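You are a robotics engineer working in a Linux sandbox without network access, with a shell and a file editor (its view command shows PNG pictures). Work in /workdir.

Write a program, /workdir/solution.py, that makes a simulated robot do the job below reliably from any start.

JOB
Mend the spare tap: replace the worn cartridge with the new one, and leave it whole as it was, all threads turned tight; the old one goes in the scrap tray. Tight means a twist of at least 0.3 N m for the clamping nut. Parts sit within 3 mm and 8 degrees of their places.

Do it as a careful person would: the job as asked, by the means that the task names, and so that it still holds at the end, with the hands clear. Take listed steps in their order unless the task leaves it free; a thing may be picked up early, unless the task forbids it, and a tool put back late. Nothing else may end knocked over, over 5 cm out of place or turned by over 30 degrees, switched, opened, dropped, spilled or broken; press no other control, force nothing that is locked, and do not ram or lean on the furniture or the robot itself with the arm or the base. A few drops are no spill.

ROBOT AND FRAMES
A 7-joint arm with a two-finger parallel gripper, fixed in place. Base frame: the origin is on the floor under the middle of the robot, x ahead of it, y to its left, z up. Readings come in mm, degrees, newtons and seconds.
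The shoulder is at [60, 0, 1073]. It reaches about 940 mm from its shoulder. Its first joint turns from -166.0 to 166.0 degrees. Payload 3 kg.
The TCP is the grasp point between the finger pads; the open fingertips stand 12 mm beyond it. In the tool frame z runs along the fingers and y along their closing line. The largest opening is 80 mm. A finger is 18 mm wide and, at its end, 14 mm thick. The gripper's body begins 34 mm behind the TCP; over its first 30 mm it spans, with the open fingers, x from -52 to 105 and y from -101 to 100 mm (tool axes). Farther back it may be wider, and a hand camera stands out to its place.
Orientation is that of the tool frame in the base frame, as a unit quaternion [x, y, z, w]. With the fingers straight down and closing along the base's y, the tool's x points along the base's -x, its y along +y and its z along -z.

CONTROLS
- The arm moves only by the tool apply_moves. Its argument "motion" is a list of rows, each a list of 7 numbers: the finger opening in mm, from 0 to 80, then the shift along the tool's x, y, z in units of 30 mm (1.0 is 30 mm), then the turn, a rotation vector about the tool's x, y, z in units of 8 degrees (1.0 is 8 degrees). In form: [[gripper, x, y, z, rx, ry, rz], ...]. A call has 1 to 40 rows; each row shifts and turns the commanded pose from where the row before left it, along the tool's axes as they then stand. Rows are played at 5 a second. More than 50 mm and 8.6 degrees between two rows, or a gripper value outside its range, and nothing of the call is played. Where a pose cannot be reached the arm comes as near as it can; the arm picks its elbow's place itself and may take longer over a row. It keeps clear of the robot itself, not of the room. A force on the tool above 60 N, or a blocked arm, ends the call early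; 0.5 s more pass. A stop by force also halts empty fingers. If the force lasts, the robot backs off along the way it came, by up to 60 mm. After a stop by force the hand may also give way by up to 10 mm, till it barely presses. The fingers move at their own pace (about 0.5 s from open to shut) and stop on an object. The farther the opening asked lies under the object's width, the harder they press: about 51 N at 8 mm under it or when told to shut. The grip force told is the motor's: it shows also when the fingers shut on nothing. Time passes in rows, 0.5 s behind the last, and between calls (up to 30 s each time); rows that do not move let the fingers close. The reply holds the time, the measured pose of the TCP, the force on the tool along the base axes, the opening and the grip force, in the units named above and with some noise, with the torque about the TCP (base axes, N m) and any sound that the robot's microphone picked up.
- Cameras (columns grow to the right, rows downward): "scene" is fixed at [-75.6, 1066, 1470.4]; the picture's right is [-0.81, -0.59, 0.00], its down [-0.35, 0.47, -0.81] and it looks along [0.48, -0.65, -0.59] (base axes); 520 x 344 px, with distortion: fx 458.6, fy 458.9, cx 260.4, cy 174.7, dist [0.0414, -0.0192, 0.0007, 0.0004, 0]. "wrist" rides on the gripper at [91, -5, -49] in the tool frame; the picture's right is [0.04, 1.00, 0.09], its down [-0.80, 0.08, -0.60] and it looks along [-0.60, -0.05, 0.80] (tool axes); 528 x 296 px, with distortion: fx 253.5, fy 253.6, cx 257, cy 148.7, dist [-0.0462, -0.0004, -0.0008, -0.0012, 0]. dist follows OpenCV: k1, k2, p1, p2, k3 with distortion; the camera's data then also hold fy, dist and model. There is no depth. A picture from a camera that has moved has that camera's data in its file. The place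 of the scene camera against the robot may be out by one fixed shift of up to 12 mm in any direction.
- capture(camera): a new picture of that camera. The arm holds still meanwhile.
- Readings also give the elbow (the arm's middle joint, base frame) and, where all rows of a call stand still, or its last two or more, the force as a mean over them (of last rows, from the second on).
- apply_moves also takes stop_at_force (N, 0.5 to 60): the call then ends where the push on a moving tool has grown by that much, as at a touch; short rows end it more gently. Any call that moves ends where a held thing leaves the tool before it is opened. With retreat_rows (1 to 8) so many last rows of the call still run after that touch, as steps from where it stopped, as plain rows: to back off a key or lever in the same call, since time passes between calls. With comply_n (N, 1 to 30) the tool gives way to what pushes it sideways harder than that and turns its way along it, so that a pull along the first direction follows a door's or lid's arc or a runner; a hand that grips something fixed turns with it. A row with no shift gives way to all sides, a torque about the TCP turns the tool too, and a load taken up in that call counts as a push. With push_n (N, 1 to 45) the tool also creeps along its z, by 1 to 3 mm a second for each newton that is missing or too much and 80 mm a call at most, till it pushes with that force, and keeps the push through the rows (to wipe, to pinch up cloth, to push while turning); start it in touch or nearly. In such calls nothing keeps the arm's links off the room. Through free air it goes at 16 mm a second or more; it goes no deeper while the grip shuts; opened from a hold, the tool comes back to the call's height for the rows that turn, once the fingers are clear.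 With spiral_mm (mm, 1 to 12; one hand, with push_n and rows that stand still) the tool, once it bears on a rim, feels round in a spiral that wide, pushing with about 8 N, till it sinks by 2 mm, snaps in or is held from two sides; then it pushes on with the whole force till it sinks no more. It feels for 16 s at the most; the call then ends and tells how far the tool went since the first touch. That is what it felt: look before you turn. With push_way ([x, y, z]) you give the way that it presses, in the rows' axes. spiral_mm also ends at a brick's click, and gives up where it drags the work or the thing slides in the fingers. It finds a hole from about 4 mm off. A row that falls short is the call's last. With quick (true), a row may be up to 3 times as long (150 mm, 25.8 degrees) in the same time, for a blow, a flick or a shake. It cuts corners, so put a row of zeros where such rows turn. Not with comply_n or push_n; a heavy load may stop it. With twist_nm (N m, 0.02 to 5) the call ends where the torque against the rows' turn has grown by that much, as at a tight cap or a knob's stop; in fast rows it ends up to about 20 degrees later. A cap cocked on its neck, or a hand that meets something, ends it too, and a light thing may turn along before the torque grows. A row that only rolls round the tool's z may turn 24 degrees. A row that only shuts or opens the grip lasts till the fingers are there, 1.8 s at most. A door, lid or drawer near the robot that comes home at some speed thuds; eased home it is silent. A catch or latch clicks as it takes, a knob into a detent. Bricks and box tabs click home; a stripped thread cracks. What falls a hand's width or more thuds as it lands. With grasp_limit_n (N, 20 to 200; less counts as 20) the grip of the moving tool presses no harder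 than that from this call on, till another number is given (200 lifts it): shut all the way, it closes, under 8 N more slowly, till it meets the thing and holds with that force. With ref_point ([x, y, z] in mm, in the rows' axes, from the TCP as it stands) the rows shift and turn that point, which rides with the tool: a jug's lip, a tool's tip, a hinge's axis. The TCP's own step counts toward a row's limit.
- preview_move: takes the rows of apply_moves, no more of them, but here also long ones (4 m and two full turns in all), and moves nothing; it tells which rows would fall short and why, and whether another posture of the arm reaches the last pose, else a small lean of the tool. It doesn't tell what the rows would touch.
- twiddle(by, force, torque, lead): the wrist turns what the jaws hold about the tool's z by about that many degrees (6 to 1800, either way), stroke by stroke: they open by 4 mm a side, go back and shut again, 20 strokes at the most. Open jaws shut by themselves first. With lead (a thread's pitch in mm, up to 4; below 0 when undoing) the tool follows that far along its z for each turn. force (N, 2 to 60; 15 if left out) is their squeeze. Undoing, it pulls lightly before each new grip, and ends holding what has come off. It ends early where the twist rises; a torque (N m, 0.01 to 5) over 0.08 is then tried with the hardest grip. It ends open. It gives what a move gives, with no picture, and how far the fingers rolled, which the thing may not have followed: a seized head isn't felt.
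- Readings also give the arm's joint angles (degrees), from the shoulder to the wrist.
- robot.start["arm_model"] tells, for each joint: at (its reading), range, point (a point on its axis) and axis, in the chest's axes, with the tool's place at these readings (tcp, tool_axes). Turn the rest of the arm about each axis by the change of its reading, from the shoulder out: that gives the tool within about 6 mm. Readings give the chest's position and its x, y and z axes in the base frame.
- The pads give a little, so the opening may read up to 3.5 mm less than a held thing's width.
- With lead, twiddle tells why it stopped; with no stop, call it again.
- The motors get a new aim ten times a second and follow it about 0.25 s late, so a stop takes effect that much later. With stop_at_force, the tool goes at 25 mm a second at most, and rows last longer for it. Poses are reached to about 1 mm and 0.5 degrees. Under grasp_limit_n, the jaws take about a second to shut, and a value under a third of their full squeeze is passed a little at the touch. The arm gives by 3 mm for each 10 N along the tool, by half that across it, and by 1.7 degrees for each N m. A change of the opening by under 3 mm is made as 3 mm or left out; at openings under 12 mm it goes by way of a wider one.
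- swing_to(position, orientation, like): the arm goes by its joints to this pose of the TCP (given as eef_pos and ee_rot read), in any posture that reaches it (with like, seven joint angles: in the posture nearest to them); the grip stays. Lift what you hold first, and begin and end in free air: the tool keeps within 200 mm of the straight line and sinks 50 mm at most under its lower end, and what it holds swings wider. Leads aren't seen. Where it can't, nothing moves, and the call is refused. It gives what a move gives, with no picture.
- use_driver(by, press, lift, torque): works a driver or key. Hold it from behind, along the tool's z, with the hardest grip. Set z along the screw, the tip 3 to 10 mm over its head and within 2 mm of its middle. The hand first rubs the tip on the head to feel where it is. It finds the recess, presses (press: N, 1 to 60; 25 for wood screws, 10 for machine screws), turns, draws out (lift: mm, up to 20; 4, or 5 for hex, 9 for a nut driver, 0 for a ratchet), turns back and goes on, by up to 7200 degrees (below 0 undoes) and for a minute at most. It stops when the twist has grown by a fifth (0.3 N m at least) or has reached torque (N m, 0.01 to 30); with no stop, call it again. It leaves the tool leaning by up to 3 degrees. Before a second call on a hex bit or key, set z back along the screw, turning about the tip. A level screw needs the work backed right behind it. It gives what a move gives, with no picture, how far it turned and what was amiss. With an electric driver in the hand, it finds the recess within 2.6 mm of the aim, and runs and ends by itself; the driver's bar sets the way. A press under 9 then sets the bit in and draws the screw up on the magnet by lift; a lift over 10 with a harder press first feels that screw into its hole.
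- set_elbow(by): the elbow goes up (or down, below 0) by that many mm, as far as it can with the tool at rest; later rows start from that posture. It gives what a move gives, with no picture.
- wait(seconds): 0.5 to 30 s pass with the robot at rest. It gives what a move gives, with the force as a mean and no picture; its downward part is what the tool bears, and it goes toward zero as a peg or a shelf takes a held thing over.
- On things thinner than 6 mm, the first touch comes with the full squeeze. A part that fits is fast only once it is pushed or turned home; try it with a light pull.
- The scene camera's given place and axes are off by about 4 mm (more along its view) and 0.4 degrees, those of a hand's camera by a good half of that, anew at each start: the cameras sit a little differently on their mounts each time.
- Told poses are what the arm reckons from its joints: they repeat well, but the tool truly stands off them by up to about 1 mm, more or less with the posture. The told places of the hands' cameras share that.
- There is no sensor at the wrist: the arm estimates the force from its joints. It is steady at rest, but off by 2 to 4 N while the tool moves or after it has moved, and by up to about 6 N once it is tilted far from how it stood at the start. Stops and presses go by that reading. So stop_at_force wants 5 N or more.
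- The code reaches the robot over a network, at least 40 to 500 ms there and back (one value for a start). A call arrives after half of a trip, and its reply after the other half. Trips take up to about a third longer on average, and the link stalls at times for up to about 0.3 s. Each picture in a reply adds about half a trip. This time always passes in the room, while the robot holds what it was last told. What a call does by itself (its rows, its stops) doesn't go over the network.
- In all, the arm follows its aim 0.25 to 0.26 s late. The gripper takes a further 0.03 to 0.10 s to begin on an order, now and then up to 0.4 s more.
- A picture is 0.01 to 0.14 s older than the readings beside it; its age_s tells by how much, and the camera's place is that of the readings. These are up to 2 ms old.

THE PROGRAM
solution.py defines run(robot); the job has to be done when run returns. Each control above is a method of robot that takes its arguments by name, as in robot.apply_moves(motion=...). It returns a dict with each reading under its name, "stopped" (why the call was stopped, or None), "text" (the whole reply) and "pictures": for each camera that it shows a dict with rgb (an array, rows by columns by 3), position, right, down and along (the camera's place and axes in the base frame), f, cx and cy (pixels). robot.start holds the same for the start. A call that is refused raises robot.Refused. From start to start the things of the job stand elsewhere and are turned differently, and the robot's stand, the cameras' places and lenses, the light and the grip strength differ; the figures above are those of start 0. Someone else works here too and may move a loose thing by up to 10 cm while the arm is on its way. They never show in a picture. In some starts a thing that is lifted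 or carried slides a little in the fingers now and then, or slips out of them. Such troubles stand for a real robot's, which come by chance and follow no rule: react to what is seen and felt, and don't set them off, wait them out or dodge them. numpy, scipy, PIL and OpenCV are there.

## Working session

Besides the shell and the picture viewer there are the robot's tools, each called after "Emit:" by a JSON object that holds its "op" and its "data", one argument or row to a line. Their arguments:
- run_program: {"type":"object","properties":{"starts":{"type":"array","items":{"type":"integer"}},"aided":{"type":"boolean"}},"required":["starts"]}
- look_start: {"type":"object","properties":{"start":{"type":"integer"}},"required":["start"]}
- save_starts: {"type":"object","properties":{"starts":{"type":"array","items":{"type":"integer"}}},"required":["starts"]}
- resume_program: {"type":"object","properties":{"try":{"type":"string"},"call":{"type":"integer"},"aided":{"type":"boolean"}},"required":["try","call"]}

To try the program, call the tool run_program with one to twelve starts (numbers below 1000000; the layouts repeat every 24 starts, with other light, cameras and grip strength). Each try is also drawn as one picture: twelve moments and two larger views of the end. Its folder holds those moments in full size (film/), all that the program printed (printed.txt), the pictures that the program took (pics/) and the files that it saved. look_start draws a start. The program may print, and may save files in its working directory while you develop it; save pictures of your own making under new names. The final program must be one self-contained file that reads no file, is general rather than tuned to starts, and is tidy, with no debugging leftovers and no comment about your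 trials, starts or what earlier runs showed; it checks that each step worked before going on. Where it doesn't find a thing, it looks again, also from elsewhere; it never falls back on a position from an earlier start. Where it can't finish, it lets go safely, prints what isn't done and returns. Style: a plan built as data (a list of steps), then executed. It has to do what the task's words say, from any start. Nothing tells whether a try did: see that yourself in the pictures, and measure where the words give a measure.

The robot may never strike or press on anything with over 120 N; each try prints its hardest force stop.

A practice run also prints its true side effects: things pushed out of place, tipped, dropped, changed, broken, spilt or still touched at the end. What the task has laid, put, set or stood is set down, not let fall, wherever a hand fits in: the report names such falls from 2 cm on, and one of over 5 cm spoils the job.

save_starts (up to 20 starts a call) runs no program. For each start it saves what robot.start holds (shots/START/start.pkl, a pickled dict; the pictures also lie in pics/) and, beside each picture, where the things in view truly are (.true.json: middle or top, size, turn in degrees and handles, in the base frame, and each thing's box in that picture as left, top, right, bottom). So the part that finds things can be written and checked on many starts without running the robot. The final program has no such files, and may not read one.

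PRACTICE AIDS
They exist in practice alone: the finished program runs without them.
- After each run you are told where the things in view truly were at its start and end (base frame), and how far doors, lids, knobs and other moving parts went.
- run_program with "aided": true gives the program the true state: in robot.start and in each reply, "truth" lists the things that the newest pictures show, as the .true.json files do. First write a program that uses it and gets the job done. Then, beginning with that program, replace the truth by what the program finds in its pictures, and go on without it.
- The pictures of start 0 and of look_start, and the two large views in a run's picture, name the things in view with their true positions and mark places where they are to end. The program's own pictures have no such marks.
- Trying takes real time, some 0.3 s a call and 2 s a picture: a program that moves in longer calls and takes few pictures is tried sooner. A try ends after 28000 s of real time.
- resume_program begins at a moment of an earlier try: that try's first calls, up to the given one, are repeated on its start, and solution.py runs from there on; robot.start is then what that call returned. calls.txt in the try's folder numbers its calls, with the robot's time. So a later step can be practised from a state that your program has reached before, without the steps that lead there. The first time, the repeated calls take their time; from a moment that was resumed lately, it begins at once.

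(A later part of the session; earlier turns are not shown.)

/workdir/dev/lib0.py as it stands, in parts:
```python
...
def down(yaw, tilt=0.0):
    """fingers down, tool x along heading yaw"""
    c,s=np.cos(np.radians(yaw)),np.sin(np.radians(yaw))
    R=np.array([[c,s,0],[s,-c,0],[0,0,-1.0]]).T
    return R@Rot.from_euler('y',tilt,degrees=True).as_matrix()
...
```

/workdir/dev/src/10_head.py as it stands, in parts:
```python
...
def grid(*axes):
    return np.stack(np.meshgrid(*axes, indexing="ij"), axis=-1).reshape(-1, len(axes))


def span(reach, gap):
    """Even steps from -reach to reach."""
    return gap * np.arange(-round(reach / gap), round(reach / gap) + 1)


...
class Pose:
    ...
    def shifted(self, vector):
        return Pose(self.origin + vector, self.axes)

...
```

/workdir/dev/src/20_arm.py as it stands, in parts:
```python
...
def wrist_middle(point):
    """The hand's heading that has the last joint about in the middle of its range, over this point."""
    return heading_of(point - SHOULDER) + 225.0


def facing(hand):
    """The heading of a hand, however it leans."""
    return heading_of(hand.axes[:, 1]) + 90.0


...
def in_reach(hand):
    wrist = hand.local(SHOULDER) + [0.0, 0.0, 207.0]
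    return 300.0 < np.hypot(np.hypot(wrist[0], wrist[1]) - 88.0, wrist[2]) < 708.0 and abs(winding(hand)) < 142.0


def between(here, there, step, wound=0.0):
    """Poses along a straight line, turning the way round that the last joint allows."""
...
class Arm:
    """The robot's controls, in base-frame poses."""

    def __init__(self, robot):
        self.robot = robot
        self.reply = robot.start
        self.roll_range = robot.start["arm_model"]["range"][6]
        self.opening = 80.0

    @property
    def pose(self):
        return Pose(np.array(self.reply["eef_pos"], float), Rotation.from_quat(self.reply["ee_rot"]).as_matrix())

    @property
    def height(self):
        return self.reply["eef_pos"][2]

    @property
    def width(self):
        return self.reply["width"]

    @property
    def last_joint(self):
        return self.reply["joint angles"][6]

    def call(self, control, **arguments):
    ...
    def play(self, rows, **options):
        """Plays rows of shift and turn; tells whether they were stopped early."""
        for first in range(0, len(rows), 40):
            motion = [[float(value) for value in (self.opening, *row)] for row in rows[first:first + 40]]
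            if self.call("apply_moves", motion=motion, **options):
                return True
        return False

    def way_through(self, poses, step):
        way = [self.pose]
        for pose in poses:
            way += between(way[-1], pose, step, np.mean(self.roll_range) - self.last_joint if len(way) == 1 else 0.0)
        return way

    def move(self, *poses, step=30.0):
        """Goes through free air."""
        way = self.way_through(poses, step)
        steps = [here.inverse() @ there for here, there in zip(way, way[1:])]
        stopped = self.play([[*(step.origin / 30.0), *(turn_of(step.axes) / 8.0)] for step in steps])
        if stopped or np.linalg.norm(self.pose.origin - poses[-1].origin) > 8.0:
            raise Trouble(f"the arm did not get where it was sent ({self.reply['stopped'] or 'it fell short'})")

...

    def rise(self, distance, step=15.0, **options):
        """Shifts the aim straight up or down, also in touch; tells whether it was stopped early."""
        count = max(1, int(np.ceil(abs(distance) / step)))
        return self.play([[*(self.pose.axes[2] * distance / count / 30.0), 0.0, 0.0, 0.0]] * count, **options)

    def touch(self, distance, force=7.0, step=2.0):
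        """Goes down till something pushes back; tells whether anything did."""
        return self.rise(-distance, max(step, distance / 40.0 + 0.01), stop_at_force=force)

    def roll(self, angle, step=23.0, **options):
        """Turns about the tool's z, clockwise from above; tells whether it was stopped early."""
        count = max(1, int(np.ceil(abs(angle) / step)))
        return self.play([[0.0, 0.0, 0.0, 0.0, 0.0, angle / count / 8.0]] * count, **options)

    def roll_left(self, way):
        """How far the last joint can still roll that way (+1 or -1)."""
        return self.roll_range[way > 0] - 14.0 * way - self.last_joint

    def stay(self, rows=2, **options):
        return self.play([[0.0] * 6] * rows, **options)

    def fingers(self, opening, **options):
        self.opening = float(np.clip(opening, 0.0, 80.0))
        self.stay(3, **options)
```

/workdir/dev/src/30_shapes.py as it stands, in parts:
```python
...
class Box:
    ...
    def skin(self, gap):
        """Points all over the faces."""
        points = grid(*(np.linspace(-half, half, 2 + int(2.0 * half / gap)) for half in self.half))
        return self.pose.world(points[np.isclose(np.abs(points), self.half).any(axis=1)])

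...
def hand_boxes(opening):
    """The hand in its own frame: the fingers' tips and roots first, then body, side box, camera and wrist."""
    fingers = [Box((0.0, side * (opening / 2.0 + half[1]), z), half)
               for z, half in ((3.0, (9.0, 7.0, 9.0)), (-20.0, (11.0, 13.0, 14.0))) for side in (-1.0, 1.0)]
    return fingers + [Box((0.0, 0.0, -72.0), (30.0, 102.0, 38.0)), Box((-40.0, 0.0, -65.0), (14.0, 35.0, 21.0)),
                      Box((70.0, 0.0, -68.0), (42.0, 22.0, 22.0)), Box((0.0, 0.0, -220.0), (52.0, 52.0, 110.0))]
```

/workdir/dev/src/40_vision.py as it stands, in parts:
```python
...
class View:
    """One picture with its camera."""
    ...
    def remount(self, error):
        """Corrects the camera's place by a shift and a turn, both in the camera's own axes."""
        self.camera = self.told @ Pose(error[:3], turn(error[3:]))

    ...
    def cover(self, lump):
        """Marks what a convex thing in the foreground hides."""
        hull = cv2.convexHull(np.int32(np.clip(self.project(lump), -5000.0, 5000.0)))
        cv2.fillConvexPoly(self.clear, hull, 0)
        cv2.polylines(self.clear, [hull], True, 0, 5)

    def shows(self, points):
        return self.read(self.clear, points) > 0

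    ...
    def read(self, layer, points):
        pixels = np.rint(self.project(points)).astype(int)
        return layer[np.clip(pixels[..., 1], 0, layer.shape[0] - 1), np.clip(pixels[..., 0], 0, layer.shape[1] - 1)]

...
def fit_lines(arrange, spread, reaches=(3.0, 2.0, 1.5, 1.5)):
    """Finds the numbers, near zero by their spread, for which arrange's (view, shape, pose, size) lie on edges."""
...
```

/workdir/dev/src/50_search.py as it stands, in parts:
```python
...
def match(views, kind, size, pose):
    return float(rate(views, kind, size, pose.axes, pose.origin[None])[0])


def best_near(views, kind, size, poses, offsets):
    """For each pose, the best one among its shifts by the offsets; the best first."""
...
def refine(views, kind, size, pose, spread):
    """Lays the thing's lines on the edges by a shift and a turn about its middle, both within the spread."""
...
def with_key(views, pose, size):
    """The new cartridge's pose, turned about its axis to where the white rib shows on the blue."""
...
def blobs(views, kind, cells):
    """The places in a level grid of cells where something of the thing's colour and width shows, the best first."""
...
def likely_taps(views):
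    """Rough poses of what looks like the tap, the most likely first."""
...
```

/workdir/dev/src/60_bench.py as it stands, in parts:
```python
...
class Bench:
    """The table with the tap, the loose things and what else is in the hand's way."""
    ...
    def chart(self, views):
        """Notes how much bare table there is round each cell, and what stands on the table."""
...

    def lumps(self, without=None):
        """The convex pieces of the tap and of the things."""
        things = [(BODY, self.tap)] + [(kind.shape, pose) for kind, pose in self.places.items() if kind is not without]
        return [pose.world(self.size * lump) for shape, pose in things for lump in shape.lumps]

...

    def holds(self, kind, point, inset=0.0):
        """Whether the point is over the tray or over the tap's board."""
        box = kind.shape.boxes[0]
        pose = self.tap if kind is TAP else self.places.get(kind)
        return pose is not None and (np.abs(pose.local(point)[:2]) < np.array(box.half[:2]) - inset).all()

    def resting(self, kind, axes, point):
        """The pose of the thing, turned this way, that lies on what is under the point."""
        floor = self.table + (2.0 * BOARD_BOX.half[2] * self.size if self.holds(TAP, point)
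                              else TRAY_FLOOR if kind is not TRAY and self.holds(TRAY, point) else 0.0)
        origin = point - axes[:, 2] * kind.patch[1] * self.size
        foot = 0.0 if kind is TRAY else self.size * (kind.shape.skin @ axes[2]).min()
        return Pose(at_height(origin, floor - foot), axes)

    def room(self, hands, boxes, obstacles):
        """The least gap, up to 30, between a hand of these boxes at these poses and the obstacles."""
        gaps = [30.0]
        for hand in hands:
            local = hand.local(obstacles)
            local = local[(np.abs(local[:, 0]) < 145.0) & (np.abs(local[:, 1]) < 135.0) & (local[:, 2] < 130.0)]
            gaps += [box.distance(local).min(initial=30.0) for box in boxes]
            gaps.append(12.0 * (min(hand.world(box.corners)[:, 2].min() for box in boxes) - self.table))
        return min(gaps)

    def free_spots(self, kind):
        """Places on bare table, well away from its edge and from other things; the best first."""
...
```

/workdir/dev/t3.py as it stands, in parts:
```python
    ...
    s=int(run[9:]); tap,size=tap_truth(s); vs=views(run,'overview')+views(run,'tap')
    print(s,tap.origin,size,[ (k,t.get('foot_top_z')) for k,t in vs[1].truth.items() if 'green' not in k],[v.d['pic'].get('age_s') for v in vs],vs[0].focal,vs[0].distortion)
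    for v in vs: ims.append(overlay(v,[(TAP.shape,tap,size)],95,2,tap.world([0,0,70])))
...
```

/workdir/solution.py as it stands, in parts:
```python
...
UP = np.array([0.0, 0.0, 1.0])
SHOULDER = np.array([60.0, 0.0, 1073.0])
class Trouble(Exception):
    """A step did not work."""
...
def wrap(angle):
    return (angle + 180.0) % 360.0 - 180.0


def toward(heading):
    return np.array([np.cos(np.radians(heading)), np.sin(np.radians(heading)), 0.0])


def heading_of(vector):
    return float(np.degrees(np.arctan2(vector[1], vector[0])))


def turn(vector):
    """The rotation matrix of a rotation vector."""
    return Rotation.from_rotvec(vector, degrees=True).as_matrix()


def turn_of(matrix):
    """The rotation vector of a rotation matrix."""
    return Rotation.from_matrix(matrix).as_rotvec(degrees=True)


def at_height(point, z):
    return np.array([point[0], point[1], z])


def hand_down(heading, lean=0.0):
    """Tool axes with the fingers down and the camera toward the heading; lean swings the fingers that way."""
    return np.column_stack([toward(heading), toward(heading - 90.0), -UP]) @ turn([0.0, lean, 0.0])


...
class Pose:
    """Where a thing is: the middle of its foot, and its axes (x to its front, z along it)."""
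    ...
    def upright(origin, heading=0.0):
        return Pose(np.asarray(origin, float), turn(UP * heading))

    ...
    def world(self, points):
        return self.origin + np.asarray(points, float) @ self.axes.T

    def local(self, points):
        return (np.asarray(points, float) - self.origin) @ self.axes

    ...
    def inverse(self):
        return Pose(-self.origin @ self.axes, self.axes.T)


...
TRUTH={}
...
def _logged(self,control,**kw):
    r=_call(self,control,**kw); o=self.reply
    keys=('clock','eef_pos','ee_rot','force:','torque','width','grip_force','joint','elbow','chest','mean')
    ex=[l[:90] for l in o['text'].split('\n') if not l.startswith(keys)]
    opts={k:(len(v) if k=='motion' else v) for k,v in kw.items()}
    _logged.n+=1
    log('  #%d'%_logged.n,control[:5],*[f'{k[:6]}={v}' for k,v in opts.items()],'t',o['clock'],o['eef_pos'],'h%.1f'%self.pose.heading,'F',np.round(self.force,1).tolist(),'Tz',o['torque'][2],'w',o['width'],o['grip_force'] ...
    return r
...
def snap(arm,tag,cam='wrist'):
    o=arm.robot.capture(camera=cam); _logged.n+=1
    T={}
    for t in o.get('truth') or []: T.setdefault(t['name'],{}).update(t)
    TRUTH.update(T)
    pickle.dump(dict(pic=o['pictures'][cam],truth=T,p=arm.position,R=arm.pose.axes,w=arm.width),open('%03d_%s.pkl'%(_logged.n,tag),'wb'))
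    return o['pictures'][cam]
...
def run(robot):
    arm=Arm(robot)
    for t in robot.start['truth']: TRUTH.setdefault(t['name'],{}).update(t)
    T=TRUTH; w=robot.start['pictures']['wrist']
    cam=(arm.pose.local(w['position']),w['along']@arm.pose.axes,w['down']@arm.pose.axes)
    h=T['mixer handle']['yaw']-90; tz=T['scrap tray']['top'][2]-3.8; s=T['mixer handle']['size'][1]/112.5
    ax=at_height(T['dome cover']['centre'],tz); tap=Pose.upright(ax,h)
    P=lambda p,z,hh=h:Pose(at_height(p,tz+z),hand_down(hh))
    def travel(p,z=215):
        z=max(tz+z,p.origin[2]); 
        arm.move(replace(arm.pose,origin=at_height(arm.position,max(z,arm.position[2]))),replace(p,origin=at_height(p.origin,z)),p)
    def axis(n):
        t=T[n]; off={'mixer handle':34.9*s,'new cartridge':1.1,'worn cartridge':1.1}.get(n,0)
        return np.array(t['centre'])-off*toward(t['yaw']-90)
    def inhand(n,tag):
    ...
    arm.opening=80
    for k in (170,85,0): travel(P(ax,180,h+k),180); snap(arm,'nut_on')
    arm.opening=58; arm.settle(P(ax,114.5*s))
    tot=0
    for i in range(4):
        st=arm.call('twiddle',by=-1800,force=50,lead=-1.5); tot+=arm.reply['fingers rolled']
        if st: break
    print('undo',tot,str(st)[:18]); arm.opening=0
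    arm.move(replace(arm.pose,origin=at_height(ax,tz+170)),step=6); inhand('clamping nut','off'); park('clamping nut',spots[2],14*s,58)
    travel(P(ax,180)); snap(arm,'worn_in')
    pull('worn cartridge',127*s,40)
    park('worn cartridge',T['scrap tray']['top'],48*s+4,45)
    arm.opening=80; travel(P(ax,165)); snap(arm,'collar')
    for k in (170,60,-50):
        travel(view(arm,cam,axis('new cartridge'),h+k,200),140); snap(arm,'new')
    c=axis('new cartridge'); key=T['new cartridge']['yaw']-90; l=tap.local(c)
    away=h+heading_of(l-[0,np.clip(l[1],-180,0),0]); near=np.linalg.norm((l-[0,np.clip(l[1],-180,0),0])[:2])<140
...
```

View /tmp/a.png

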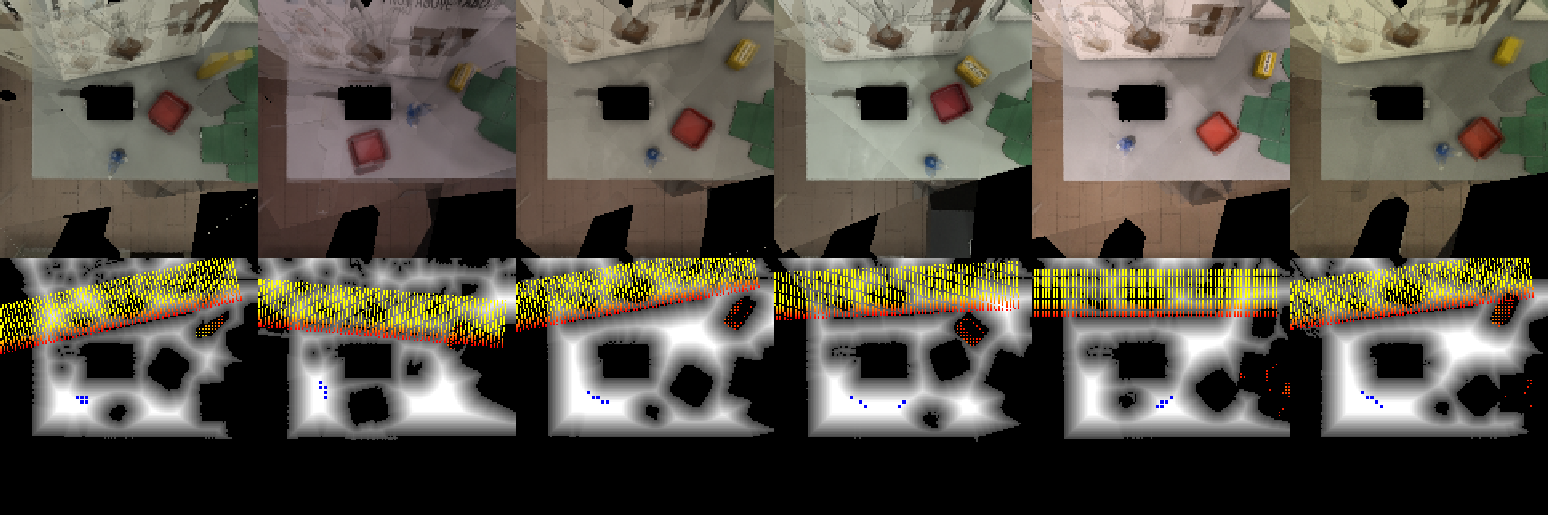

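```bash
cd /workdir/dev && python - <<'E'
s=open('src/20_arm.py').read()
a=s.index('    def way_through'); b=s.index('    def rise(')
s=s[:a]+'''    def move(self, *poses, step=30.0, **options):
        """Goes along straight lines through free air."""
        way = [self.pose]
        for pose in poses:
            way += between(way[-1], pose, step, self.wound if len(way) == 1 else 0.0)
        legs = [here.inverse() @ there for here, there in zip(way, way[1:])]
        stopped = self.play([[*(leg.origin / 30.0), *(turn_of(leg.axes) / 8.0)] for leg in legs], **options)
        if stopped or np.linalg.norm(self.pose.origin - poses[-1].origin) > 8.0:
            raise Trouble(f"the arm did not get where it was sent ({self.reply['stopped'] or 'it fell short'})")

    def trim(self, pose, tolerance=1.0):
        """Works off the little that is left to a pose."""
        for _ in range(10):
            miss = self.pose.inverse() @ pose
            distance = np.linalg.norm(miss.origin * [1.0, 1.0, 0.5])
            if distance < tolerance and np.linalg.norm(turn_of(miss.axes)) < 0.8:
                break
            gain = 1.0 if distance > 1.5 else 0.6
            self.play([[*(gain * miss.origin / 30.0), *(gain * turn_of(miss.axes) / 8.0)]])

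    def close_in(self, pose, tolerance=1.0):
        """Goes the last stretch to a pose, ready to stop at a touch."""
        self.move(pose, step=5.0, stop_at_force=12.0)
        self.trim(pose, tolerance)

'''+s[b:]
s=s.replace('''    def last_joint(self):
        return self.reply["joint angles"][6]
''','''    def wound(self):
        """How far the last joint has the hand turned from the middle of its range, anticlockwise from above."""
        return np.mean(self.roll_range) - self.reply["joint angles"][6]
''').replace("return self.roll_range[way > 0] - 14.0 * way - self.last_joint","return self.wound + way * (np.ptp(self.roll_range) / 2.0 - 18.0)")
open('src/20_arm.py','w').write(s)
s=open('src/60_bench.py').read()
a=s.index('    def lumps('); b=s.index('    def holds(')
s=s[:a]+'''    def mounted(self, kind):
        """Whether the thing sits on the tap."""
        return kind in self.places and np.linalg.norm(self.tap.local(self.places[kind].origin)[:2]) < 25.0

    def lumps(self, kinds):
        """The convex pieces of the tap's body and of these things."""
        things = [(BODY, self.tap)] + [(kind.shape, self.places[kind]) for kind in kinds]
        return [pose.world(self.size * lump) for shape, pose in things for lump in shape.lumps]

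    def obstacles(self, without=None):
        return np.vstack([self.clutter] + self.lumps(kind for kind in self.places if kind is not without))

    def shade(self, view, point):
        """Marks what the tap hides in a view of the point."""
        eye = view.camera.origin
        for lump in self.lumps(filter(self.mounted, self.places)):
            if np.linalg.norm(lump.mean(axis=0) - eye) < np.linalg.norm(point - eye) - 15.0:
                view.cover(lump)
        return view

'''+s[b:]
s=s.replace('''    def room(''','''    def recognise(self, views, kind, point):
        """How well the thing fits the views near the point, and its pose there."""
        found = []
        for up in (UP, *kind.rests):
            lying = Rotation.align_vectors([UP], [up])[0].as_matrix()
            period = kind.period if abs(up[2]) == 1.0 else 360.0
            poses = [self.resting(kind, turn(UP * angle) @ lying, point) for angle in np.arange(0.0, period or 1.0, 7.5)]
            for pose in best_near(views, kind, self.size, poses, grid(span(25.0, 2.5), span(25.0, 2.5), [0.0]))[:2]:
                pose = self.resting(kind, pose.axes, kind.middle(pose, self.size))
                spread = [3.0, 3.0, 0.3, 0.01, 0.01, 5.0] if up is UP else [3.0, 3.0, 1.0, 4.0, 4.0, 5.0]
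                pose = refine(views, kind, self.size, pose, spread)
                if kind is NEW and up is UP:
                    pose = refine(views, kind, self.size, with_key(views, pose, self.size), spread)
                found.append((match(views, kind, self.size, pose), pose))
        return max(found, key=lambda pair: pair[0])

    def sightings(self, views, kind):
        """Poses at which views from afar may show the thing, the most likely first."""
        spots = [spot for spot in blobs(views, kind, self.cells) if self.in_play(spot)]
        found = [self.recognise(views, kind, spot) for spot in spots[:3 if kind.tint and kind is not WORN else 8]]
        return [pose for mark, pose in sorted(found, key=lambda pair: -pair[0]) if mark > 0.15]

    def in_play(self, point):
        """Whether the point is on the table, before the leaflet."""
        bare = np.float32(self.cells[self.margin > 10.0][:, :2])
        on_table = cv2.pointPolygonTest(cv2.convexHull(bare), tuple(np.float32(point[:2])), True) > -20.0
        return on_table and self.tap.local(point)[0] > -170.0

    def room(''')
open('src/60_bench.py','w').write(s)
E
cat > src/70_worker.py <<'E'


# ---------------------------------------------------------------- looking, taking and setting down

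@dataclass(frozen=True)
class Grasp:
    hand: Pose
    width: float
    room: float


def backed(hand, distance=65.0):
    return hand.shifted(-distance * hand.axes[:, 2])


def approach(hand):
    """Poses on the hand's way out from a thing."""
    return [hand, backed(hand, 30.0), backed(hand), backed(hand).shifted(UP * 50.0)]


class Worker:
    """The arm with its camera, what it knows of the bench and what it holds."""

    PLAY = 16.0     # how much wider than a thing the fingers open
    SURE = 0.38     # the least match at which a thing counts as seen

    def __init__(self, robot):
        self.robot, self.arm = robot, Arm(robot)
        self.mount = self.arm.pose.inverse() @ View(robot.start["pictures"]["wrist"]).told
        self.camera_error = np.zeros(6)
        self.bench = self.held = self.grip = None

    def held_lumps(self):
        """What is in the fingers, in the hand's frame."""
        return [self.grip.world(self.bench.size * lump) for lump in self.held.shape.lumps] if self.held else []

    def has_room(self, hands, least):
        boxes = hand_boxes(round(max(self.arm.opening, self.arm.width))) + list(map(Box.around, self.held_lumps()))
        return self.bench.room(hands, boxes, self.bench.obstacles(self.held)) >= least

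    def travel(self, goal):
        """Goes up, across at a height that clears everything, and down."""
        here = self.arm.pose
        for height in max(here.origin[2], goal.origin[2]) + np.arange(0.0, 320.0, 12.0):
            corners = [replace(pose, origin=at_height(pose.origin, height)) for pose in (here, goal)]
            if self.has_room(between(*corners, 20.0, self.arm.wound), 18.0):
                return self.arm.move(*corners, goal, step=20.0 if self.held else 35.0)
        raise Trouble("there is no free way for the hand")

    def picture(self):
        view = View(self.robot.capture(camera="wrist")["pictures"]["wrist"])
        view.remount(self.camera_error)
        for lump in [box.corners for box in hand_boxes(round(self.arm.width))[:4]] + self.held_lumps():
            view.cover(self.arm.pose.world(lump))
        return view

    def look(self, target, heading, distance, lean=0.0):
        """A view of the target, from as near to that heading, distance and lean as the hand can go."""
        if not self.held:
            self.arm.opening = 80.0
        changes = grid(span(120.0, 15.0), [0.0, 40.0, 80.0, 140.0], span(30.0, 10.0))
        for swing, farther, tip in changes[np.argsort(np.abs(changes) @ [1.0, 0.35, 1.6])]:
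            axes = hand_down(heading + swing, lean + tip)
            hand = Pose(target - axes @ self.mount.world(np.array([0.0, -0.12, 1.0]) * (distance + farther)), axes)
            if in_reach(hand) and self.has_room([hand, hand.shifted(UP * 50.0)], 25.0):
                self.travel(hand)
                return self.picture()
        raise Trouble("the camera cannot be brought near")

    def look_round(self, swing=0.0):
        """Views of the tap and the table from several sides."""
        tap = self.bench.tap
        stations = (((110.0, 200.0, 0.0), 0.0, 370.0, 15.0), ((140.0, -80.0, 0.0), 15.0, 370.0, 15.0),
                    ((0.0, 0.0, 45.0), -45.0, 280.0, 0.0), ((0.0, 0.0, 45.0), 45.0, 280.0, 0.0),
                    ((0.0, 0.0, 45.0), 135.0, 280.0, 0.0), ((100.0, 170.0, 0.0), 130.0, 350.0, 10.0))
        return [self.look(tap.world(target), tap.heading + heading + swing, distance, lean)
                for target, heading, distance, lean in stations]

    def take_stock(self, views):
        """Charts the table anew and notes where the loose things are."""
        bench = self.bench
        views = [bench.shade(view, bench.tap.origin) for view in views]
        bench.chart(views)
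        for kind in dict.fromkeys([TRAY, NEW, *bench.places]):
            if kind is self.held or bench.mounted(kind):
                continue
            if kind not in bench.places or match(views, kind, bench.size, bench.places[kind]) < 0.3:
                for pose in bench.sightings(views, kind)[:1]:
                    bench.places[kind] = pose
        return views

    def guesses(self, kind):
        """Where to look for a thing: where it was, and then wherever views from afar suggest."""
        if kind in self.bench.places:
            yield self.bench.places[kind]
        for swing in (0.0, 35.0):
            print(f"looking for the {kind.name}")
            yield from self.bench.sightings(self.take_stock(self.look_round(swing)), kind)[:3]

    def locate(self, kind):
        """Finds a loose thing, and measures its pose from three sides."""
        bench = self.bench
        for guess in self.guesses(kind):
            point = kind.middle(guess, bench.size)
            swings = np.array([110.0, 0.0, -110.0]) * (1.0 if self.arm.wound > 0.0 else -1.0)
            views = [bench.shade(self.look(point, wrist_middle(point) + swing, 200.0), point) for swing in swings]
            mark, pose = bench.recognise(views, kind, point)
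            if mark > self.SURE:
                bench.places[kind] = pose
                return pose
        raise Trouble(f"the {kind.name} is nowhere to be seen")

    def still_there(self, kind):
        views, size = [self.picture()], self.bench.size
        pose = best_near(views, kind, size, [self.bench.places[kind]], grid(span(2.0, 0.5), span(2.0, 0.5), [0.0]))[0]
        return match(views, kind, size, pose) > 0.25

    def grasps(self, kind, grips, leans):
        """The ways to take a loose thing as it lies."""
        bench, pose = self.bench, self.bench.places[kind]
        obstacles = bench.obstacles(kind)
        own = pose.world(bench.size * kind.shape.skin[len(kind.shape.lumps[0]):])
        floor = pose.world(bench.size * kind.shape.skin)[:, 2].min()
        level = 15.0 < pose.tilt < 165.0
        headings = heading_of(pose.axes[:, 2]) + np.array([0.0, 180.0]) if level else pose.heading + np.arange(0, 360, 10)
        for (height, width), heading, lean in product(grips, headings, leans):
            boxes = hand_boxes(round(width * bench.size + self.PLAY))
            hand = Pose(pose.world(UP * height * bench.size), hand_down(heading, lean))
            hand = hand.shifted(UP * max(0.0, floor + 2.5 - hand.world(boxes[0].corners)[:, 2].min()))
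            if in_reach(hand) and in_reach(backed(hand)) and bench.room(approach(hand)[:2], boxes, own) > 2.0:
                room = bench.room(approach(hand), boxes, obstacles)
                if room > 2.0:
                    yield Grasp(hand, width * bench.size, room)

    def close_on(self, kind, width):
        self.arm.fingers(0.0)
        if abs(self.arm.width + 1.0 - width) > 5.0:
            self.arm.fingers(width + self.PLAY)
            raise Trouble(f"the fingers did not close on the {kind.name}")
        grip = self.arm.pose.inverse() @ self.bench.places[kind]
        self.held, self.grip = kind, grip.shifted([0.0, -kind.middle(grip, self.bench.size)[1], 0.0])

    def take(self, kind, grasp):
        """Picks a loose thing up, unless it has been moved meanwhile; tells whether it did."""
        self.arm.opening = grasp.width + self.PLAY
        self.travel(backed(grasp.hand))
        if not self.still_there(kind):
            return False
        self.arm.close_in(grasp.hand)
        self.close_on(kind, grasp.width)
        self.arm.move(backed(grasp.hand), step=12.0)
        return True

    def let_go(self):
        self.bench.places[self.held] = self.arm.pose @ self.grip
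        self.held = None
        self.arm.fingers(self.arm.width + self.PLAY)
        self.arm.move(backed(self.arm.pose), step=12.0)

    def set_down(self, point, lean):
        """Sets the held thing down, if the hand has room and the place looks as expected; tells whether it did."""
        bench, kind = self.bench, self.held
        boxes, obstacles = hand_boxes(round(self.arm.width + self.PLAY)), bench.obstacles(kind)
        others = KDTree(obstacles[:, :2])
        options = []
        for swing in span(180.0, 15.0):
            pose = bench.resting(kind, hand_down(facing(self.arm.pose) + swing, lean) @ self.grip.axes, point)
            hand = pose @ self.grip.inverse()
            if in_reach(hand) and in_reach(hand.shifted(UP * 110.0)):
                apart = others.query(pose.world(bench.size * kind.shape.skin)[:, :2])[0].min()
                room = min(apart, bench.room(approach(hand) + [hand.shifted(UP * 50.0)], boxes, obstacles))
                options += [(room - abs(swing) / 20.0, hand)] if room > 5.0 else []
        if not options:
            return False
        hand = max(options, key=lambda option: option[0])[1]
        self.travel(hand.shifted(UP * 90.0))
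        if not (self.still_there(TRAY) if bench.holds(TRAY, point) else self.looks_bare(point)):
            self.take_stock(self.look_round())
            raise Trouble("things on the table have been moved")
        self.arm.move(hand.shifted(UP * 22.0), step=15.0)
        if not self.arm.touch(32.0):
            raise Trouble(f"nothing bears the {kind.name}")
        self.let_go()
        return True

    def looks_bare(self, point):
        view = self.bench.shade(self.picture(), point)
        points = point + grid(span(27.0, 3.0), span(27.0, 3.0), [0.0])
        return np.mean(view.shows(points) & ~view.bare(points)) < 0.08

    def best_lean(self, kind, grip):
        """How far from standing a thing gripped this way can be set down, and the hand's lean for that."""
        options = []
        for lean in np.arange(-45.0, 76.0, 2.5):
            pose = self.bench.resting(kind, hand_down(0.0, lean) @ grip.axes, SHOULDER)
            if self.bench.room([pose @ grip.inverse()], hand_boxes(80)[2:], np.zeros((0, 3))) > 20.0:
                options.append((pose.tilt if pose.tilt < 45.0 else 45.0 + abs(pose.tilt - 90.0), lean))
        return min(options)

    def park(self):
        """Stands the held thing on a free spot."""
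        lean = self.best_lean(self.held, self.grip)[1]
        if not any(self.set_down(spot, lean) for spot in self.bench.free_spots(self.held)):
            raise Trouble(f"there is no free spot for the {self.held.name}")

    def take_somehow(self, kind):
        """Picks a thing up in the way that lets it be stood up best."""
        pose = self.bench.places[kind]
        grasps = list(self.grasps(kind, kind.grips, np.arange(-35.0, 61.0, 5.0)))
        if not grasps:
            raise Trouble(f"the fingers cannot get at the {kind.name}")
        return self.take(kind, min(grasps, key=lambda grasp: self.best_lean(kind, grasp.hand.inverse() @ pose)[0]
                                   - min(grasp.room, 15.0) - 0.1 * grasp.hand.tilt))

    def fetch(self, kind, seat):
        """Picks a thing up squarely, so that it can go on its seat; it is first moved or righted if need be."""
        for _ in range(6):
            if self.held:
                self.park()
            pose = self.locate(kind)
            grasps = [grasp for grasp in self.grasps(kind, kind.grips[:1], [0.0]) if pose.tilt < 5.0 and grasp.room > 5.0
                      and (not kind.period or in_reach(seat @ pose.inverse() @ grasp.hand))]
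            if not grasps:
                self.take_somehow(kind)
                continue
            front = pose.heading if kind.period else seat.heading
            if self.take(kind, max(grasps, key=lambda grasp: grasp.room - abs(wrap(facing(grasp.hand) - front)) / 20.0)):
                return
        raise Trouble(f"the {kind.name} could not be picked up")
E
cat > src/80_job.py <<'E'


# ---------------------------------------------------------------- the steps of the repair

class Fitter(Worker):
    """Each step can be begun again from wherever trouble has left things."""

    def __init__(self, robot):
        super().__init__(robot)
        self.seats = {}

    def find_tap(self):
        """Finds the tap, the table's height, the wrist camera's true place and the loose things."""
        for guess in likely_taps([View(self.robot.capture(camera="scene")["pictures"]["scene"])]):
            self.bench = Bench(guess, 1.0)
            views = self.look_round()
            poses = [guess @ Pose.upright(UP * 0.0, angle) for angle in span(8.0, 2.0)]
            tap = best_near(views[2:5], TAP, 1.0, poses, grid(span(36.0, 4.0), span(36.0, 4.0), span(24.0, 4.0)))[0]
            self.fit_board(views, tap, 5.0)
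            if match(views, TAP, self.bench.size, self.bench.tap) > self.SURE:
                break
        else:
            raise Trouble("the tap is nowhere to be seen")
        self.take_stock(views)
        self.arm.opening = 0.0
        self.travel(Pose(self.bench.free_spots(None)[0] + UP * (FINGERTIP + 25.0), hand_down(tap.heading + 30.0)))
        if not self.arm.touch(50.0):
            raise Trouble("the table was not felt")
        self.fit_board(views, self.bench.tap.shifted(UP * (self.arm.height - FINGERTIP - self.bench.table)), 0.02)
        self.take_stock(views)
        self.arm.rise(50.0)

    def fit_board(self, views, tap, height_spread):
        def arrange(numbers):
            for view in views:
                view.remount(self.camera_error + numbers[:6])
            pose = Pose.upright(tap.origin + numbers[6:9], tap.heading + numbers[9])
            return [(view, BOARD, pose, 1.0 + numbers[10]) for view in views]

        spread = [2.5, 2.5, 3.0, 0.3, 0.3, 0.3, 5.0, 5.0, height_spread, 3.0, 0.04]
        numbers = fit_lines(arrange, spread, (8.0, 6.0, 4.0, 3.0, 2.0, 1.5, 1.5))
        self.bench = Bench(*arrange(numbers)[0][2:])
        self.camera_error = self.camera_error + numbers[:6]

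    def over(self, kind, height, swing=0.0):
        """The hand on the tap's axis, that far over the foot of a part."""
        tap = self.bench.tap
        middle = wrist_middle(tap.origin)
        heading = middle + np.clip(wrap(tap.heading - middle) + swing, -130.0, 130.0)
        return Pose(at_height(tap.origin, self.bench.places[kind].origin[2] + height), hand_down(heading))

    def feel(self, kind, force=None):
        """Feels from above, after pressing with a force if one is given, where a part on the tap sits."""
        self.arm.opening, top = np.array(kind.top) * self.bench.size + [0.0, FINGERTIP]
        hand = self.over(kind, top + 30.0)
        self.travel(hand)
        self.arm.trim(hand)
        if not self.arm.touch(42.0):
            raise Trouble(f"the {kind.name} was not felt on the tap")
        if force:
            self.arm.touch(45.0, force, 1.0)
            self.arm.rise(5.0)
            self.arm.touch(12.0)
        self.bench.places[kind] = self.bench.tap.shifted(UP * (self.arm.height - top - self.bench.table))
        self.arm.rise(30.0)
        return self.bench.places[kind]

    def grip_mounted(self, kind, swing=0.0):
        """Grips a part on the tap; returns how far the grip shows the tap's axis to be off."""
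        height, width = np.array(kind.grips[0]) * self.bench.size
        hand = self.over(kind, height, swing)
        self.arm.opening = width + self.PLAY
        self.travel(backed(hand, 45.0))
        self.arm.close_in(hand)
        before = self.arm.force
        self.close_on(kind, width)
        closing = self.arm.pose.axes[:, 1] * [1.0, 1.0, 0.0]
        return closing * (closing @ (self.arm.pose.origin - hand.origin + 0.15 * (self.arm.force - before)))

    def find_axis(self, kind):
        """Centres the tap's axis by gripping a round part from two sides."""
        for swing in (90.0, 0.0):
            self.bench.tap = self.bench.tap.shifted(self.grip_mounted(kind, swing))
            self.let_go()

    def tug(self, limit):
        """Pulls with up to about that force; tells whether the held part has come along by more than its play."""
        start, sent = self.arm.height, 0.0
        while self.arm.height - start < 2.5:
            if 2.2 * sent >= limit:
                self.arm.rise(self.arm.height - start - sent)
                return False
            self.arm.rise(5.0, 1.25)
            sent += 5.0
        return True

    def lift_off(self, kind):
        self.arm.rise(kind.entry + 15.0, 2.5)
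        if self.arm.width < 10.0:
            raise Trouble(f"the fingers slid off the {kind.name}")

    def pull_off(self, kind):
        """Pulls a push-fitted part off the tap."""
        if self.bench.mounted(kind) and not self.held:
            self.seats.setdefault(kind, self.feel(kind))
            self.grip_mounted(kind, 180.0 if kind is HANDLE else 0.0)
            self.lift_off(kind)

    def put_aside(self, kind):
        if self.held:
            self.park()
        else:
            self.locate(kind)

    def regrip_nut(self, way):
        """Opens, rolls back as far as the wrist goes and grips the nut again."""
        height, width = np.array(NUT.grips[0]) * self.bench.size
        self.held = None
        self.arm.fingers(width + self.PLAY)
        self.arm.roll(self.arm.roll_left(-way))
        self.arm.trim(replace(self.over(NUT, height), axes=hand_down(facing(self.arm.pose))))
        self.close_on(NUT, width)

    def turn_nut(self, way, step, **options):
        """One stroke; tells whether the twist ended it."""
        before = self.arm.wound
        stopped = self.arm.roll(self.arm.roll_left(way), step, **options)
        sunk = min(PITCH * (before - self.arm.wound) / 360.0, self.standing_proud(NUT) + 0.5)
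        self.bench.places[NUT] = self.bench.places[NUT].shifted(-UP * sunk)
        return stopped

    def unscrew(self, kind):
        if self.bench.mounted(kind) and not self.held:
            self.seats.setdefault(kind, self.feel(kind))
            self.grip_mounted(kind, -90.0)
            for _ in range(14):
                self.turn_nut(-1, 16.0)
                if self.tug(10.0):
                    return self.lift_off(kind)
                self.regrip_nut(-1)
            raise Trouble("the nut does not come off")

    def scrap(self, kind):
        if not self.held:
            self.locate(kind)
            self.take_somehow(kind)
        if not self.set_down(self.bench.places[TRAY].origin, self.best_lean(kind, self.grip)[1]):
            raise Trouble("the hand cannot get at the tray")

    def seat_of(self, kind):
        felt = self.seats[WORN if kind is NEW else kind]
        return self.bench.tap.shifted(UP * (felt.origin[2] - self.bench.table))

    def standing_proud(self, kind):
        """How far a part on the tap is over its seat."""
        pose = self.arm.pose @ self.grip if kind is self.held else self.bench.places[kind]
        return pose.origin[2] - self.seat_of(kind).origin[2]

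    def offer_up(self, kind, snug):
        """Fetches a part and lowers it on the tap till it is no more than snug over its seat."""
        seat = self.seat_of(kind)
        self.fetch(kind, seat)
        if not kind.period:
            seat = replace(seat, axes=self.over(kind, 0.0).axes @ self.grip.axes)
        hand = (seat @ self.grip.inverse()).shifted(UP * (kind.entry * self.bench.size + 5.0))
        self.travel(hand.shifted(UP * 20.0))
        self.arm.close_in(hand, 0.5)
        self.arm.touch(kind.entry + 12.0)
        if self.standing_proud(kind) > snug:
            self.arm.stay(push_n=10.0, spiral_mm=3.0)
            self.arm.stay(6, push_n=2.0)
        if self.standing_proud(kind) > snug:
            self.arm.rise(kind.entry + 10.0, 5.0)
            raise Trouble(f"the {kind.name} does not go on")

    def press_on(self, kind, snug):
        self.offer_up(kind, snug)
        self.arm.stay(8, push_n=25.0)
        self.arm.stay(6, push_n=2.0)
        self.let_go()
        for force in (40.0, 55.0):
            self.feel(kind, force)
            if self.standing_proud(kind) < 1.2:
                return
        raise Trouble(f"the {kind.name} is not home")

    def screw_on(self, kind, snug):
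        self.offer_up(kind, snug)
        self.bench.places[kind] = self.arm.pose @ self.grip
        for _ in range(10):
            self.regrip_nut(1)
            self.arm.rise(-2.5)
            if self.turn_nut(1, 12.0, twist_nm=0.4):
                break
        for _ in range(2):
            self.regrip_nut(1)
            self.arm.roll(30.0, 1.0, twist_nm=0.5)
            self.arm.stay()
            self.arm.stay()
            self.arm.fingers(58.0)
            self.arm.stay()
        self.let_go()
        self.feel(kind)

    def stand_clear(self):
        self.travel(self.over(HANDLE, 160.0))


PLAN = [
    ("find the tap and the loose things", Fitter.find_tap),
    ("pull the handle off", Fitter.pull_off, HANDLE),
    ("put the handle aside", Fitter.put_aside, HANDLE),
    ("find the tap's axis", Fitter.find_axis, DOME),
    ("pull the dome off", Fitter.pull_off, DOME),
    ("put the dome aside", Fitter.put_aside, DOME),
    ("unscrew the nut", Fitter.unscrew, NUT),
    ("put the nut aside", Fitter.put_aside, NUT),
    ("find the scrap tray", Fitter.locate, TRAY),
    ("pull the worn cartridge out", Fitter.pull_off, WORN),
    ("put it in the scrap tray", Fitter.scrap, WORN),
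    ("press the new cartridge in", Fitter.press_on, NEW, 19.0),
    ("screw the nut tight", Fitter.screw_on, NUT, 7.0),
    ("press the dome on", Fitter.press_on, DOME, 8.0),
    ("press the handle on", Fitter.press_on, HANDLE, 10.0),
    ("take the hand away", Fitter.stand_clear),
]


def run(robot):
    fitter = Fitter(robot)
    for title, action, *arguments in PLAN:
        action(fitter, *arguments)
E
python - <<'E'
s=open('/workdir/dev/src/20_arm.py').read()
s=s.replace('''    @property
    def wound(''','''    @property
    def force(self):
        return np.array(self.reply.get("mean force", self.reply["force"]), float)

    @property
    def wound(''')
open('/workdir/dev/src/20_arm.py','w').write(s)
E
cat > dbg.py <<'E'


# ---- development hooks
import pickle, time, functools, traceback
LOG=open('log.txt','w'); TRUTH={}; N=[0]; STACK=[]; KEEP=True
np.set_printoptions(precision=1,suppress=True,linewidth=200)
def log(*a): print(*a,file=LOG,flush=True)
_print=print
def print(*a,**k):
    _print(*a,**k)
    if 'file' not in k: _print('PRINT',*a,file=LOG,flush=True)
_call=Arm.call
def _logged(self,control,**kw):
    try: return _call(self,control,**kw)
    finally:
        o=self.reply; N[0]+=1
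        keys=('clock','eef_pos','ee_rot','force:','torque','width','grip_force','joint','elbow','chest','mean')
        ex=[l[:110].replace('the force on the tool changed by as much as was asked','force').split('; the comm')[0] for l in o['text'].split('\n') if not l.startswith(keys)]
        log('    #%d'%N[0],*[f'{k[:4]}={len(v) if k=="motion" else v}' for k,v in kw.items()],'t%.0f'%o['clock'],o['eef_pos'],'h%.0f q%.0f'%(facing(self.pose),self.wound),'F',np.round(self.force).astype(int).tolist(),'Tz',o['torque'][2],'w',o['width'],round(o['grip_force']),*ex)
Arm.call=_logged
NAMES={'handle':'mixer handle','dome':'dome cover','nut':'clamping nut'}
def true_pose(kind,size):
    t=TRUTH.get(NAMES.get(kind.name,kind.name))
    if not t: return None,None
    off={'handle':34.9*size,'new cartridge':1.1,'worn cartridge':1.1}.get(kind.name,0); H={'handle':35.5,'dome':24.9,'nut':13.4,'scrap tray':21/size}.get(kind.name,59.5)*size
    return Pose.upright(at_height(np.array(t['centre'])-off*toward(t['yaw']-90),(t['centre'][2]+sum(t['foot_top_z']))/3-H/2),t['yaw']-90),t['tilt']
def show(v):
    if isinstance(v,Kind): return v.name
    if isinstance(v,Pose): return '%s h%.1f t%.0f'%(v.origin,v.heading,v.tilt)
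    if isinstance(v,Grasp): return 'G(%s f%.0f room %.0f)'%(show(v.hand),facing(v.hand),v.room)
    if isinstance(v,(list,tuple)): return '' if v and isinstance(v[0],View) else '('+', '.join(map(show,v[:3]))+')'
    if isinstance(v,float): return '%.2f'%v
    return str(v)
def trace(cls,name,after=None):
    f=getattr(cls,name,None)
    if f is None: return
    @functools.wraps(f)
    def g(self,*a,**k):
        STACK.append(name); t=time.process_time()
        if cls is not Bench: log('>',name,*map(show,a))
        try: r=f(self,*a,**k)
        finally: STACK.pop()
        if r is not None or after: log('<',name,show(a[1]) if cls is Bench else '',show(r),after(self,a,r) if after else '','cpu%.0f'%(time.process_time()-t))
        return r
    setattr(cls,name,g)
    for i,s in enumerate(PLAN):
        if s[1] is f: PLAN[i]=(s[0],g,*s[2:])
def versus(w,kind,pose):
    p,t=true_pose(kind,w.bench.size)
    return '' if p is None else 'TRUE-est %s yaw %.1f tilt %s'%(p.origin-pose.origin,wrap(p.heading-pose.heading),t)
class Spy:
    def __init__(s,r): s.r=r
    def __getattr__(s,n): return getattr(s.r,n)
    def capture(s,**k):
        s.last=s.r.capture(**k); N[0]+=1; s.seen={}
        for t in s.last.pop('truth',None) or []: s.seen.setdefault(t['name'],{}).update(t)
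        TRUTH.update(s.seen); return s.last
    def preview_move(s,**k):
        N[0]+=1; o=s.r.preview_move(**k); log('    #%d preview'%N[0],o['text'][:200]); return o
_picture=Worker.picture
def picture(self):
    v=_picture(self)
    if KEEP: pickle.dump(dict(pic=self.robot.last['pictures']['wrist'],truth=self.robot.seen,p=self.arm.pose.origin,R=self.arm.pose.axes,w=self.arm.width,error=self.camera_error,clear=v.clear,tap=(self.bench.tap.origin,self.bench.tap.heading,self.bench.size),places={k.name:(p.origin,p.axes) for k,p in self.bench.places.items()},held=self.held and (self.held.name,self.grip.origin,self.grip.axes)),open('%03d_%s.pkl'%(N[0],STACK[-1] if STACK else 'x'),'wb'))
    if self.held and self.robot.seen: log('  HELD',self.held.name,versus(self,self.held,self.arm.pose@self.grip))
    return v
Worker.picture=picture
for n in 'find_tap pull_off put_aside unscrew scrap press_on screw_on tighten offer_up take take_somehow park still_there looks_bare look_round grip_mounted recover take_off twist slid check_tray'.split(): trace(Fitter,n)
trace(Fitter,'locate',lambda w,a,r:versus(w,a[0],r))
trace(Fitter,'feel',lambda w,a,r:'proud %.1f'%w.standing_proud(a[0]) if a[0] in w.seats or a[0] is NEW else 'nominal %.1f'%((r.origin[2]-w.bench.table)/w.bench.size))
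trace(Fitter,'find_axis',lambda w,a,r:versus(w,DOME,w.bench.tap.shifted(UP*97*w.bench.size)))
trace(Fitter,'fit_board',lambda w,a,r:'%s %s size %.3f cam %s'%(show(w.bench.tap),versus(w,DOME,w.bench.places[DOME]),w.bench.size,w.camera_error))
trace(Bench,'recognise')
_proud=Fitter.standing_proud
def _p(self,kind):
    r=_proud(self,kind); log('  proud %.1f'%r); return r
Fitter.standing_proud=_p
_run=run
def run(robot):
    try: _run(Spy(robot))
    except Exception: log(traceback.format_exc()); _print(traceback.format_exc()[-400:])
    log('CPU',time.process_time())
E
cat > mk.sh <<'E'
#!/bin/sh
cd /workdir/dev; cat src/*.py "$@" > ../solution.py; python -m py_compile ../solution.py && wc -l ../solution.py
E
chmod +x mk.sh; ./mk.sh dbg.py; python -c "import scipy,cv2,numpy;print(scipy.__version__,cv2.__version__,numpy.__version__)"; df -h /workdir | tail -1
```

```text
1268 ../solution.py
1.16.1 4.12.0 2.3.5
/dev/vda        252G  1.7G   80G   3% /
```

Emit:
{"op": "run_program", "data": {
  "starts": [2,5],
  "aided": true
}}

```text
start 2: the program ran to its end; ended at 264 s after 108 calls; force stops 0; side effects: tp old is still touched; picture: runs/013_start2/film.png
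truly, at the start (base frame, mm): new cartridge middle [453.0, 511.0, 780.0], turned -139.0 degrees; dome cover middle [411.0, 647.0, 861.0], turned -60.0 degrees; mixer handle middle [380.0, 629.0, 894.0], turned -60.0 degrees; scrap tray top [291.0, 571.0, 753.0], turned -133.0 degrees
truly, at the end (base frame, mm): new cartridge middle [453.0, 511.0, 780.0], turned -139.0 degrees; clamping nut middle [467.0, 413.0, 756.0], turned -62.0 degrees; dome cover middle [382.0, 469.0, 762.0], turned -60.0 degrees; mixer handle middle [277.0, 741.0, 768.0], turned 151.0 degrees; worn cartridge middle [411.0, 646.0, 906.0], turned -60.0 degrees; scrap tray top [291.0, 571.0, 753.0], turned -133.0 degrees; spare tap leaflet middle [582.0, 724.0, 882.0], turned -65.0 degrees; scrap tray middle [291.0, 571.0, 760.0], turned -133.0 degrees; dish soap bar middle [608.0, 439.0, 760.0], turned 4.0 degrees; green mailer left inner wall middle [609.0, 369.0, 751.0], turned to 0.0 degrees (shut 90.0, open 0.0)
truly, parts that move: green mailer left front ear turns from 90 (shut) to 0 (open) degrees: -0 at the start, -0 to -0 on the way, -0 at the end; green mailer left inner wall turns from 90 (shut) to 0 (open) degrees: 0 at the start, 0 to 0 on the way, 0 at the end; green mailer left wall top turns from 90 (shut) to 0 (open) degrees: 0 at the start, 0 to 0 on the way, 0 at the end; green mailer left outer wall turns from 90 (shut) to 0 (open) degrees: 0 at the start, 0 to 0 on the way, 0 at the end; green mailer front wall turns from 90 (shut) to 0 (open) degrees: 0 at the start, 0 to 0 on the way, 0 at the end; green mailer left back ear turns from 90 (shut) to 0 (open) degrees: 0 at the start, 0 to 0 on the way, 0 at the end; green mailer back wall turns from 90 (shut) to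 0 (open) degrees: -0 at the start, -0 to -0 on the way, -0 at the end; green mailer left lid wing turns from 90 (shut) to 0 (open) degrees: 0 at the start, 0 to 0 on the way, 0 at the end
, in run
    try: _run(Spy(robot))
         ~~~~^^^^^^^^^^^^
  File "solution.py", line 1187, in run
    action(fitter, *arguments)
    ~~~~~~^^^^^^^^^^^^^^^^^^^^
  File "solution.py", line 1228, in g
    try: r=f(self,*a,**k)
           ~^^^^^^^^^^^^^
  File "solution.py", line 1103, in scrap
    raise Trouble("the hand cannot get at the tray")
<run_path>.Trouble: the hand cannot get at the tray

start 5: the program ran to its end; ended at 297 s after 112 calls; force stops 0; side effects: tp old is still touched; picture: runs/013_start5/film.png
truly, at the start (base frame, mm): new cartridge middle [323.0, 229.0, 774.0], turned -102.0 degrees; dome cover middle [499.0, 374.0, 853.0], turned -88.0 degrees; mixer handle middle [464.0, 373.0, 886.0], turned -88.0 degrees; scrap tray top [506.0, 174.0, 748.0], turned -66.0 degrees; scrap tray middle [506.0, 174.0, 754.0], turned -66.0 degrees; dish soap bar middle [601.0, 110.0, 755.0], turned 50.0 degrees; green mailer left inner wall middle [484.0, 5.0, 746.0], turned to 0.0 degrees (shut 90.0, open 0.0); green mailer left front ear middle [370.0, -31.0, 746.0], turned to -0.0 degrees (shut 90.0, open 0.0); green mailer left wall top middle [471.0, -27.0, 746.0], turned to 0.0 degrees (shut 90.0, open 0.0); green mailer left outer wall middle [457.0, -59.0, 746.0], turned to 0.0 degrees (shut 90.0, open 0.0)
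truly, at the end (base frame, mm): new cartridge middle [323.0, 229.0, 774.0], turned -102.0 degrees; clamping nut middle [394.0, 486.0, 751.0], turned -127.0 degrees; dome cover middle [371.0, 304.0, 757.0], turned 2.0 degrees; mixer handle middle [358.0, 419.0, 762.0], turned -133.0 degrees; worn cartridge middle [499.0, 374.0, 896.0], turned -87.0 degrees; scrap tray top [506.0, 174.0, 748.0], turned -66.0 degrees; spare tap leaflet middle [740.0, 365.0, 877.0], turned -85.0 degrees; scrap tray middle [506.0, 174.0, 754.0], turned -66.0 degrees; dish soap bar middle [601.0, 110.0, 755.0], turned 50.0 degrees; green mailer left inner wall middle [484.0, 5.0, 746.0], turned to 0.0 degrees (shut 90.0, open 0.0); green mailer left wall top middle [471.0, -27.0, 746.0], turned to 0.0 degrees (shut 90.0, open 0.0)
truly, parts that move: green mailer left inner wall turns from 90 (shut) to 0 (open) degrees: 0 at the start, 0 to 0 on the way, 0 at the end; green mailer left front ear turns from 90 (shut) to 0 (open) degrees: -0 at the start, -0 to -0 on the way, -0 at the end; green mailer left wall top turns from 90 (shut) to 0 (open) degrees: 0 at the start, 0 to 0 on the way, 0 at the end; green mailer left outer wall turns from 90 (shut) to 0 (open) degrees: 0 at the start, 0 to 0 on the way, 0 at the end; green mailer left back ear turns from 90 (shut) to 0 (open) degrees: 0 at the start, 0 to 0 on the way, 0 at the end; green mailer front wall turns from 90 (shut) to 0 (open) degrees: 0 at the start, 0 to 0 on the way, 0 at the end; green mailer left lid wing turns from 90 (shut) to 0 (open) degrees: 0 at the start, 0 to 0 on the way, 0 at the end; green mailer back wall turns from 90 (shut) to 0 (open) degrees: -0 at the start, -0 to -0 on the way, -0 at the end
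, in run
    try: _run(Spy(robot))
         ~~~~^^^^^^^^^^^^
  File "solution.py", line 1187, in run
    action(fitter, *arguments)
    ~~~~~~^^^^^^^^^^^^^^^^^^^^
  File "solution.py", line 1228, in g
    try: r=f(self,*a,**k)
           ~^^^^^^^^^^^^^
  File "solution.py", line 1103, in scrap
    raise Trouble("the hand cannot get at the tray")
<run_path>.Trouble: the hand cannot get at the tray
```

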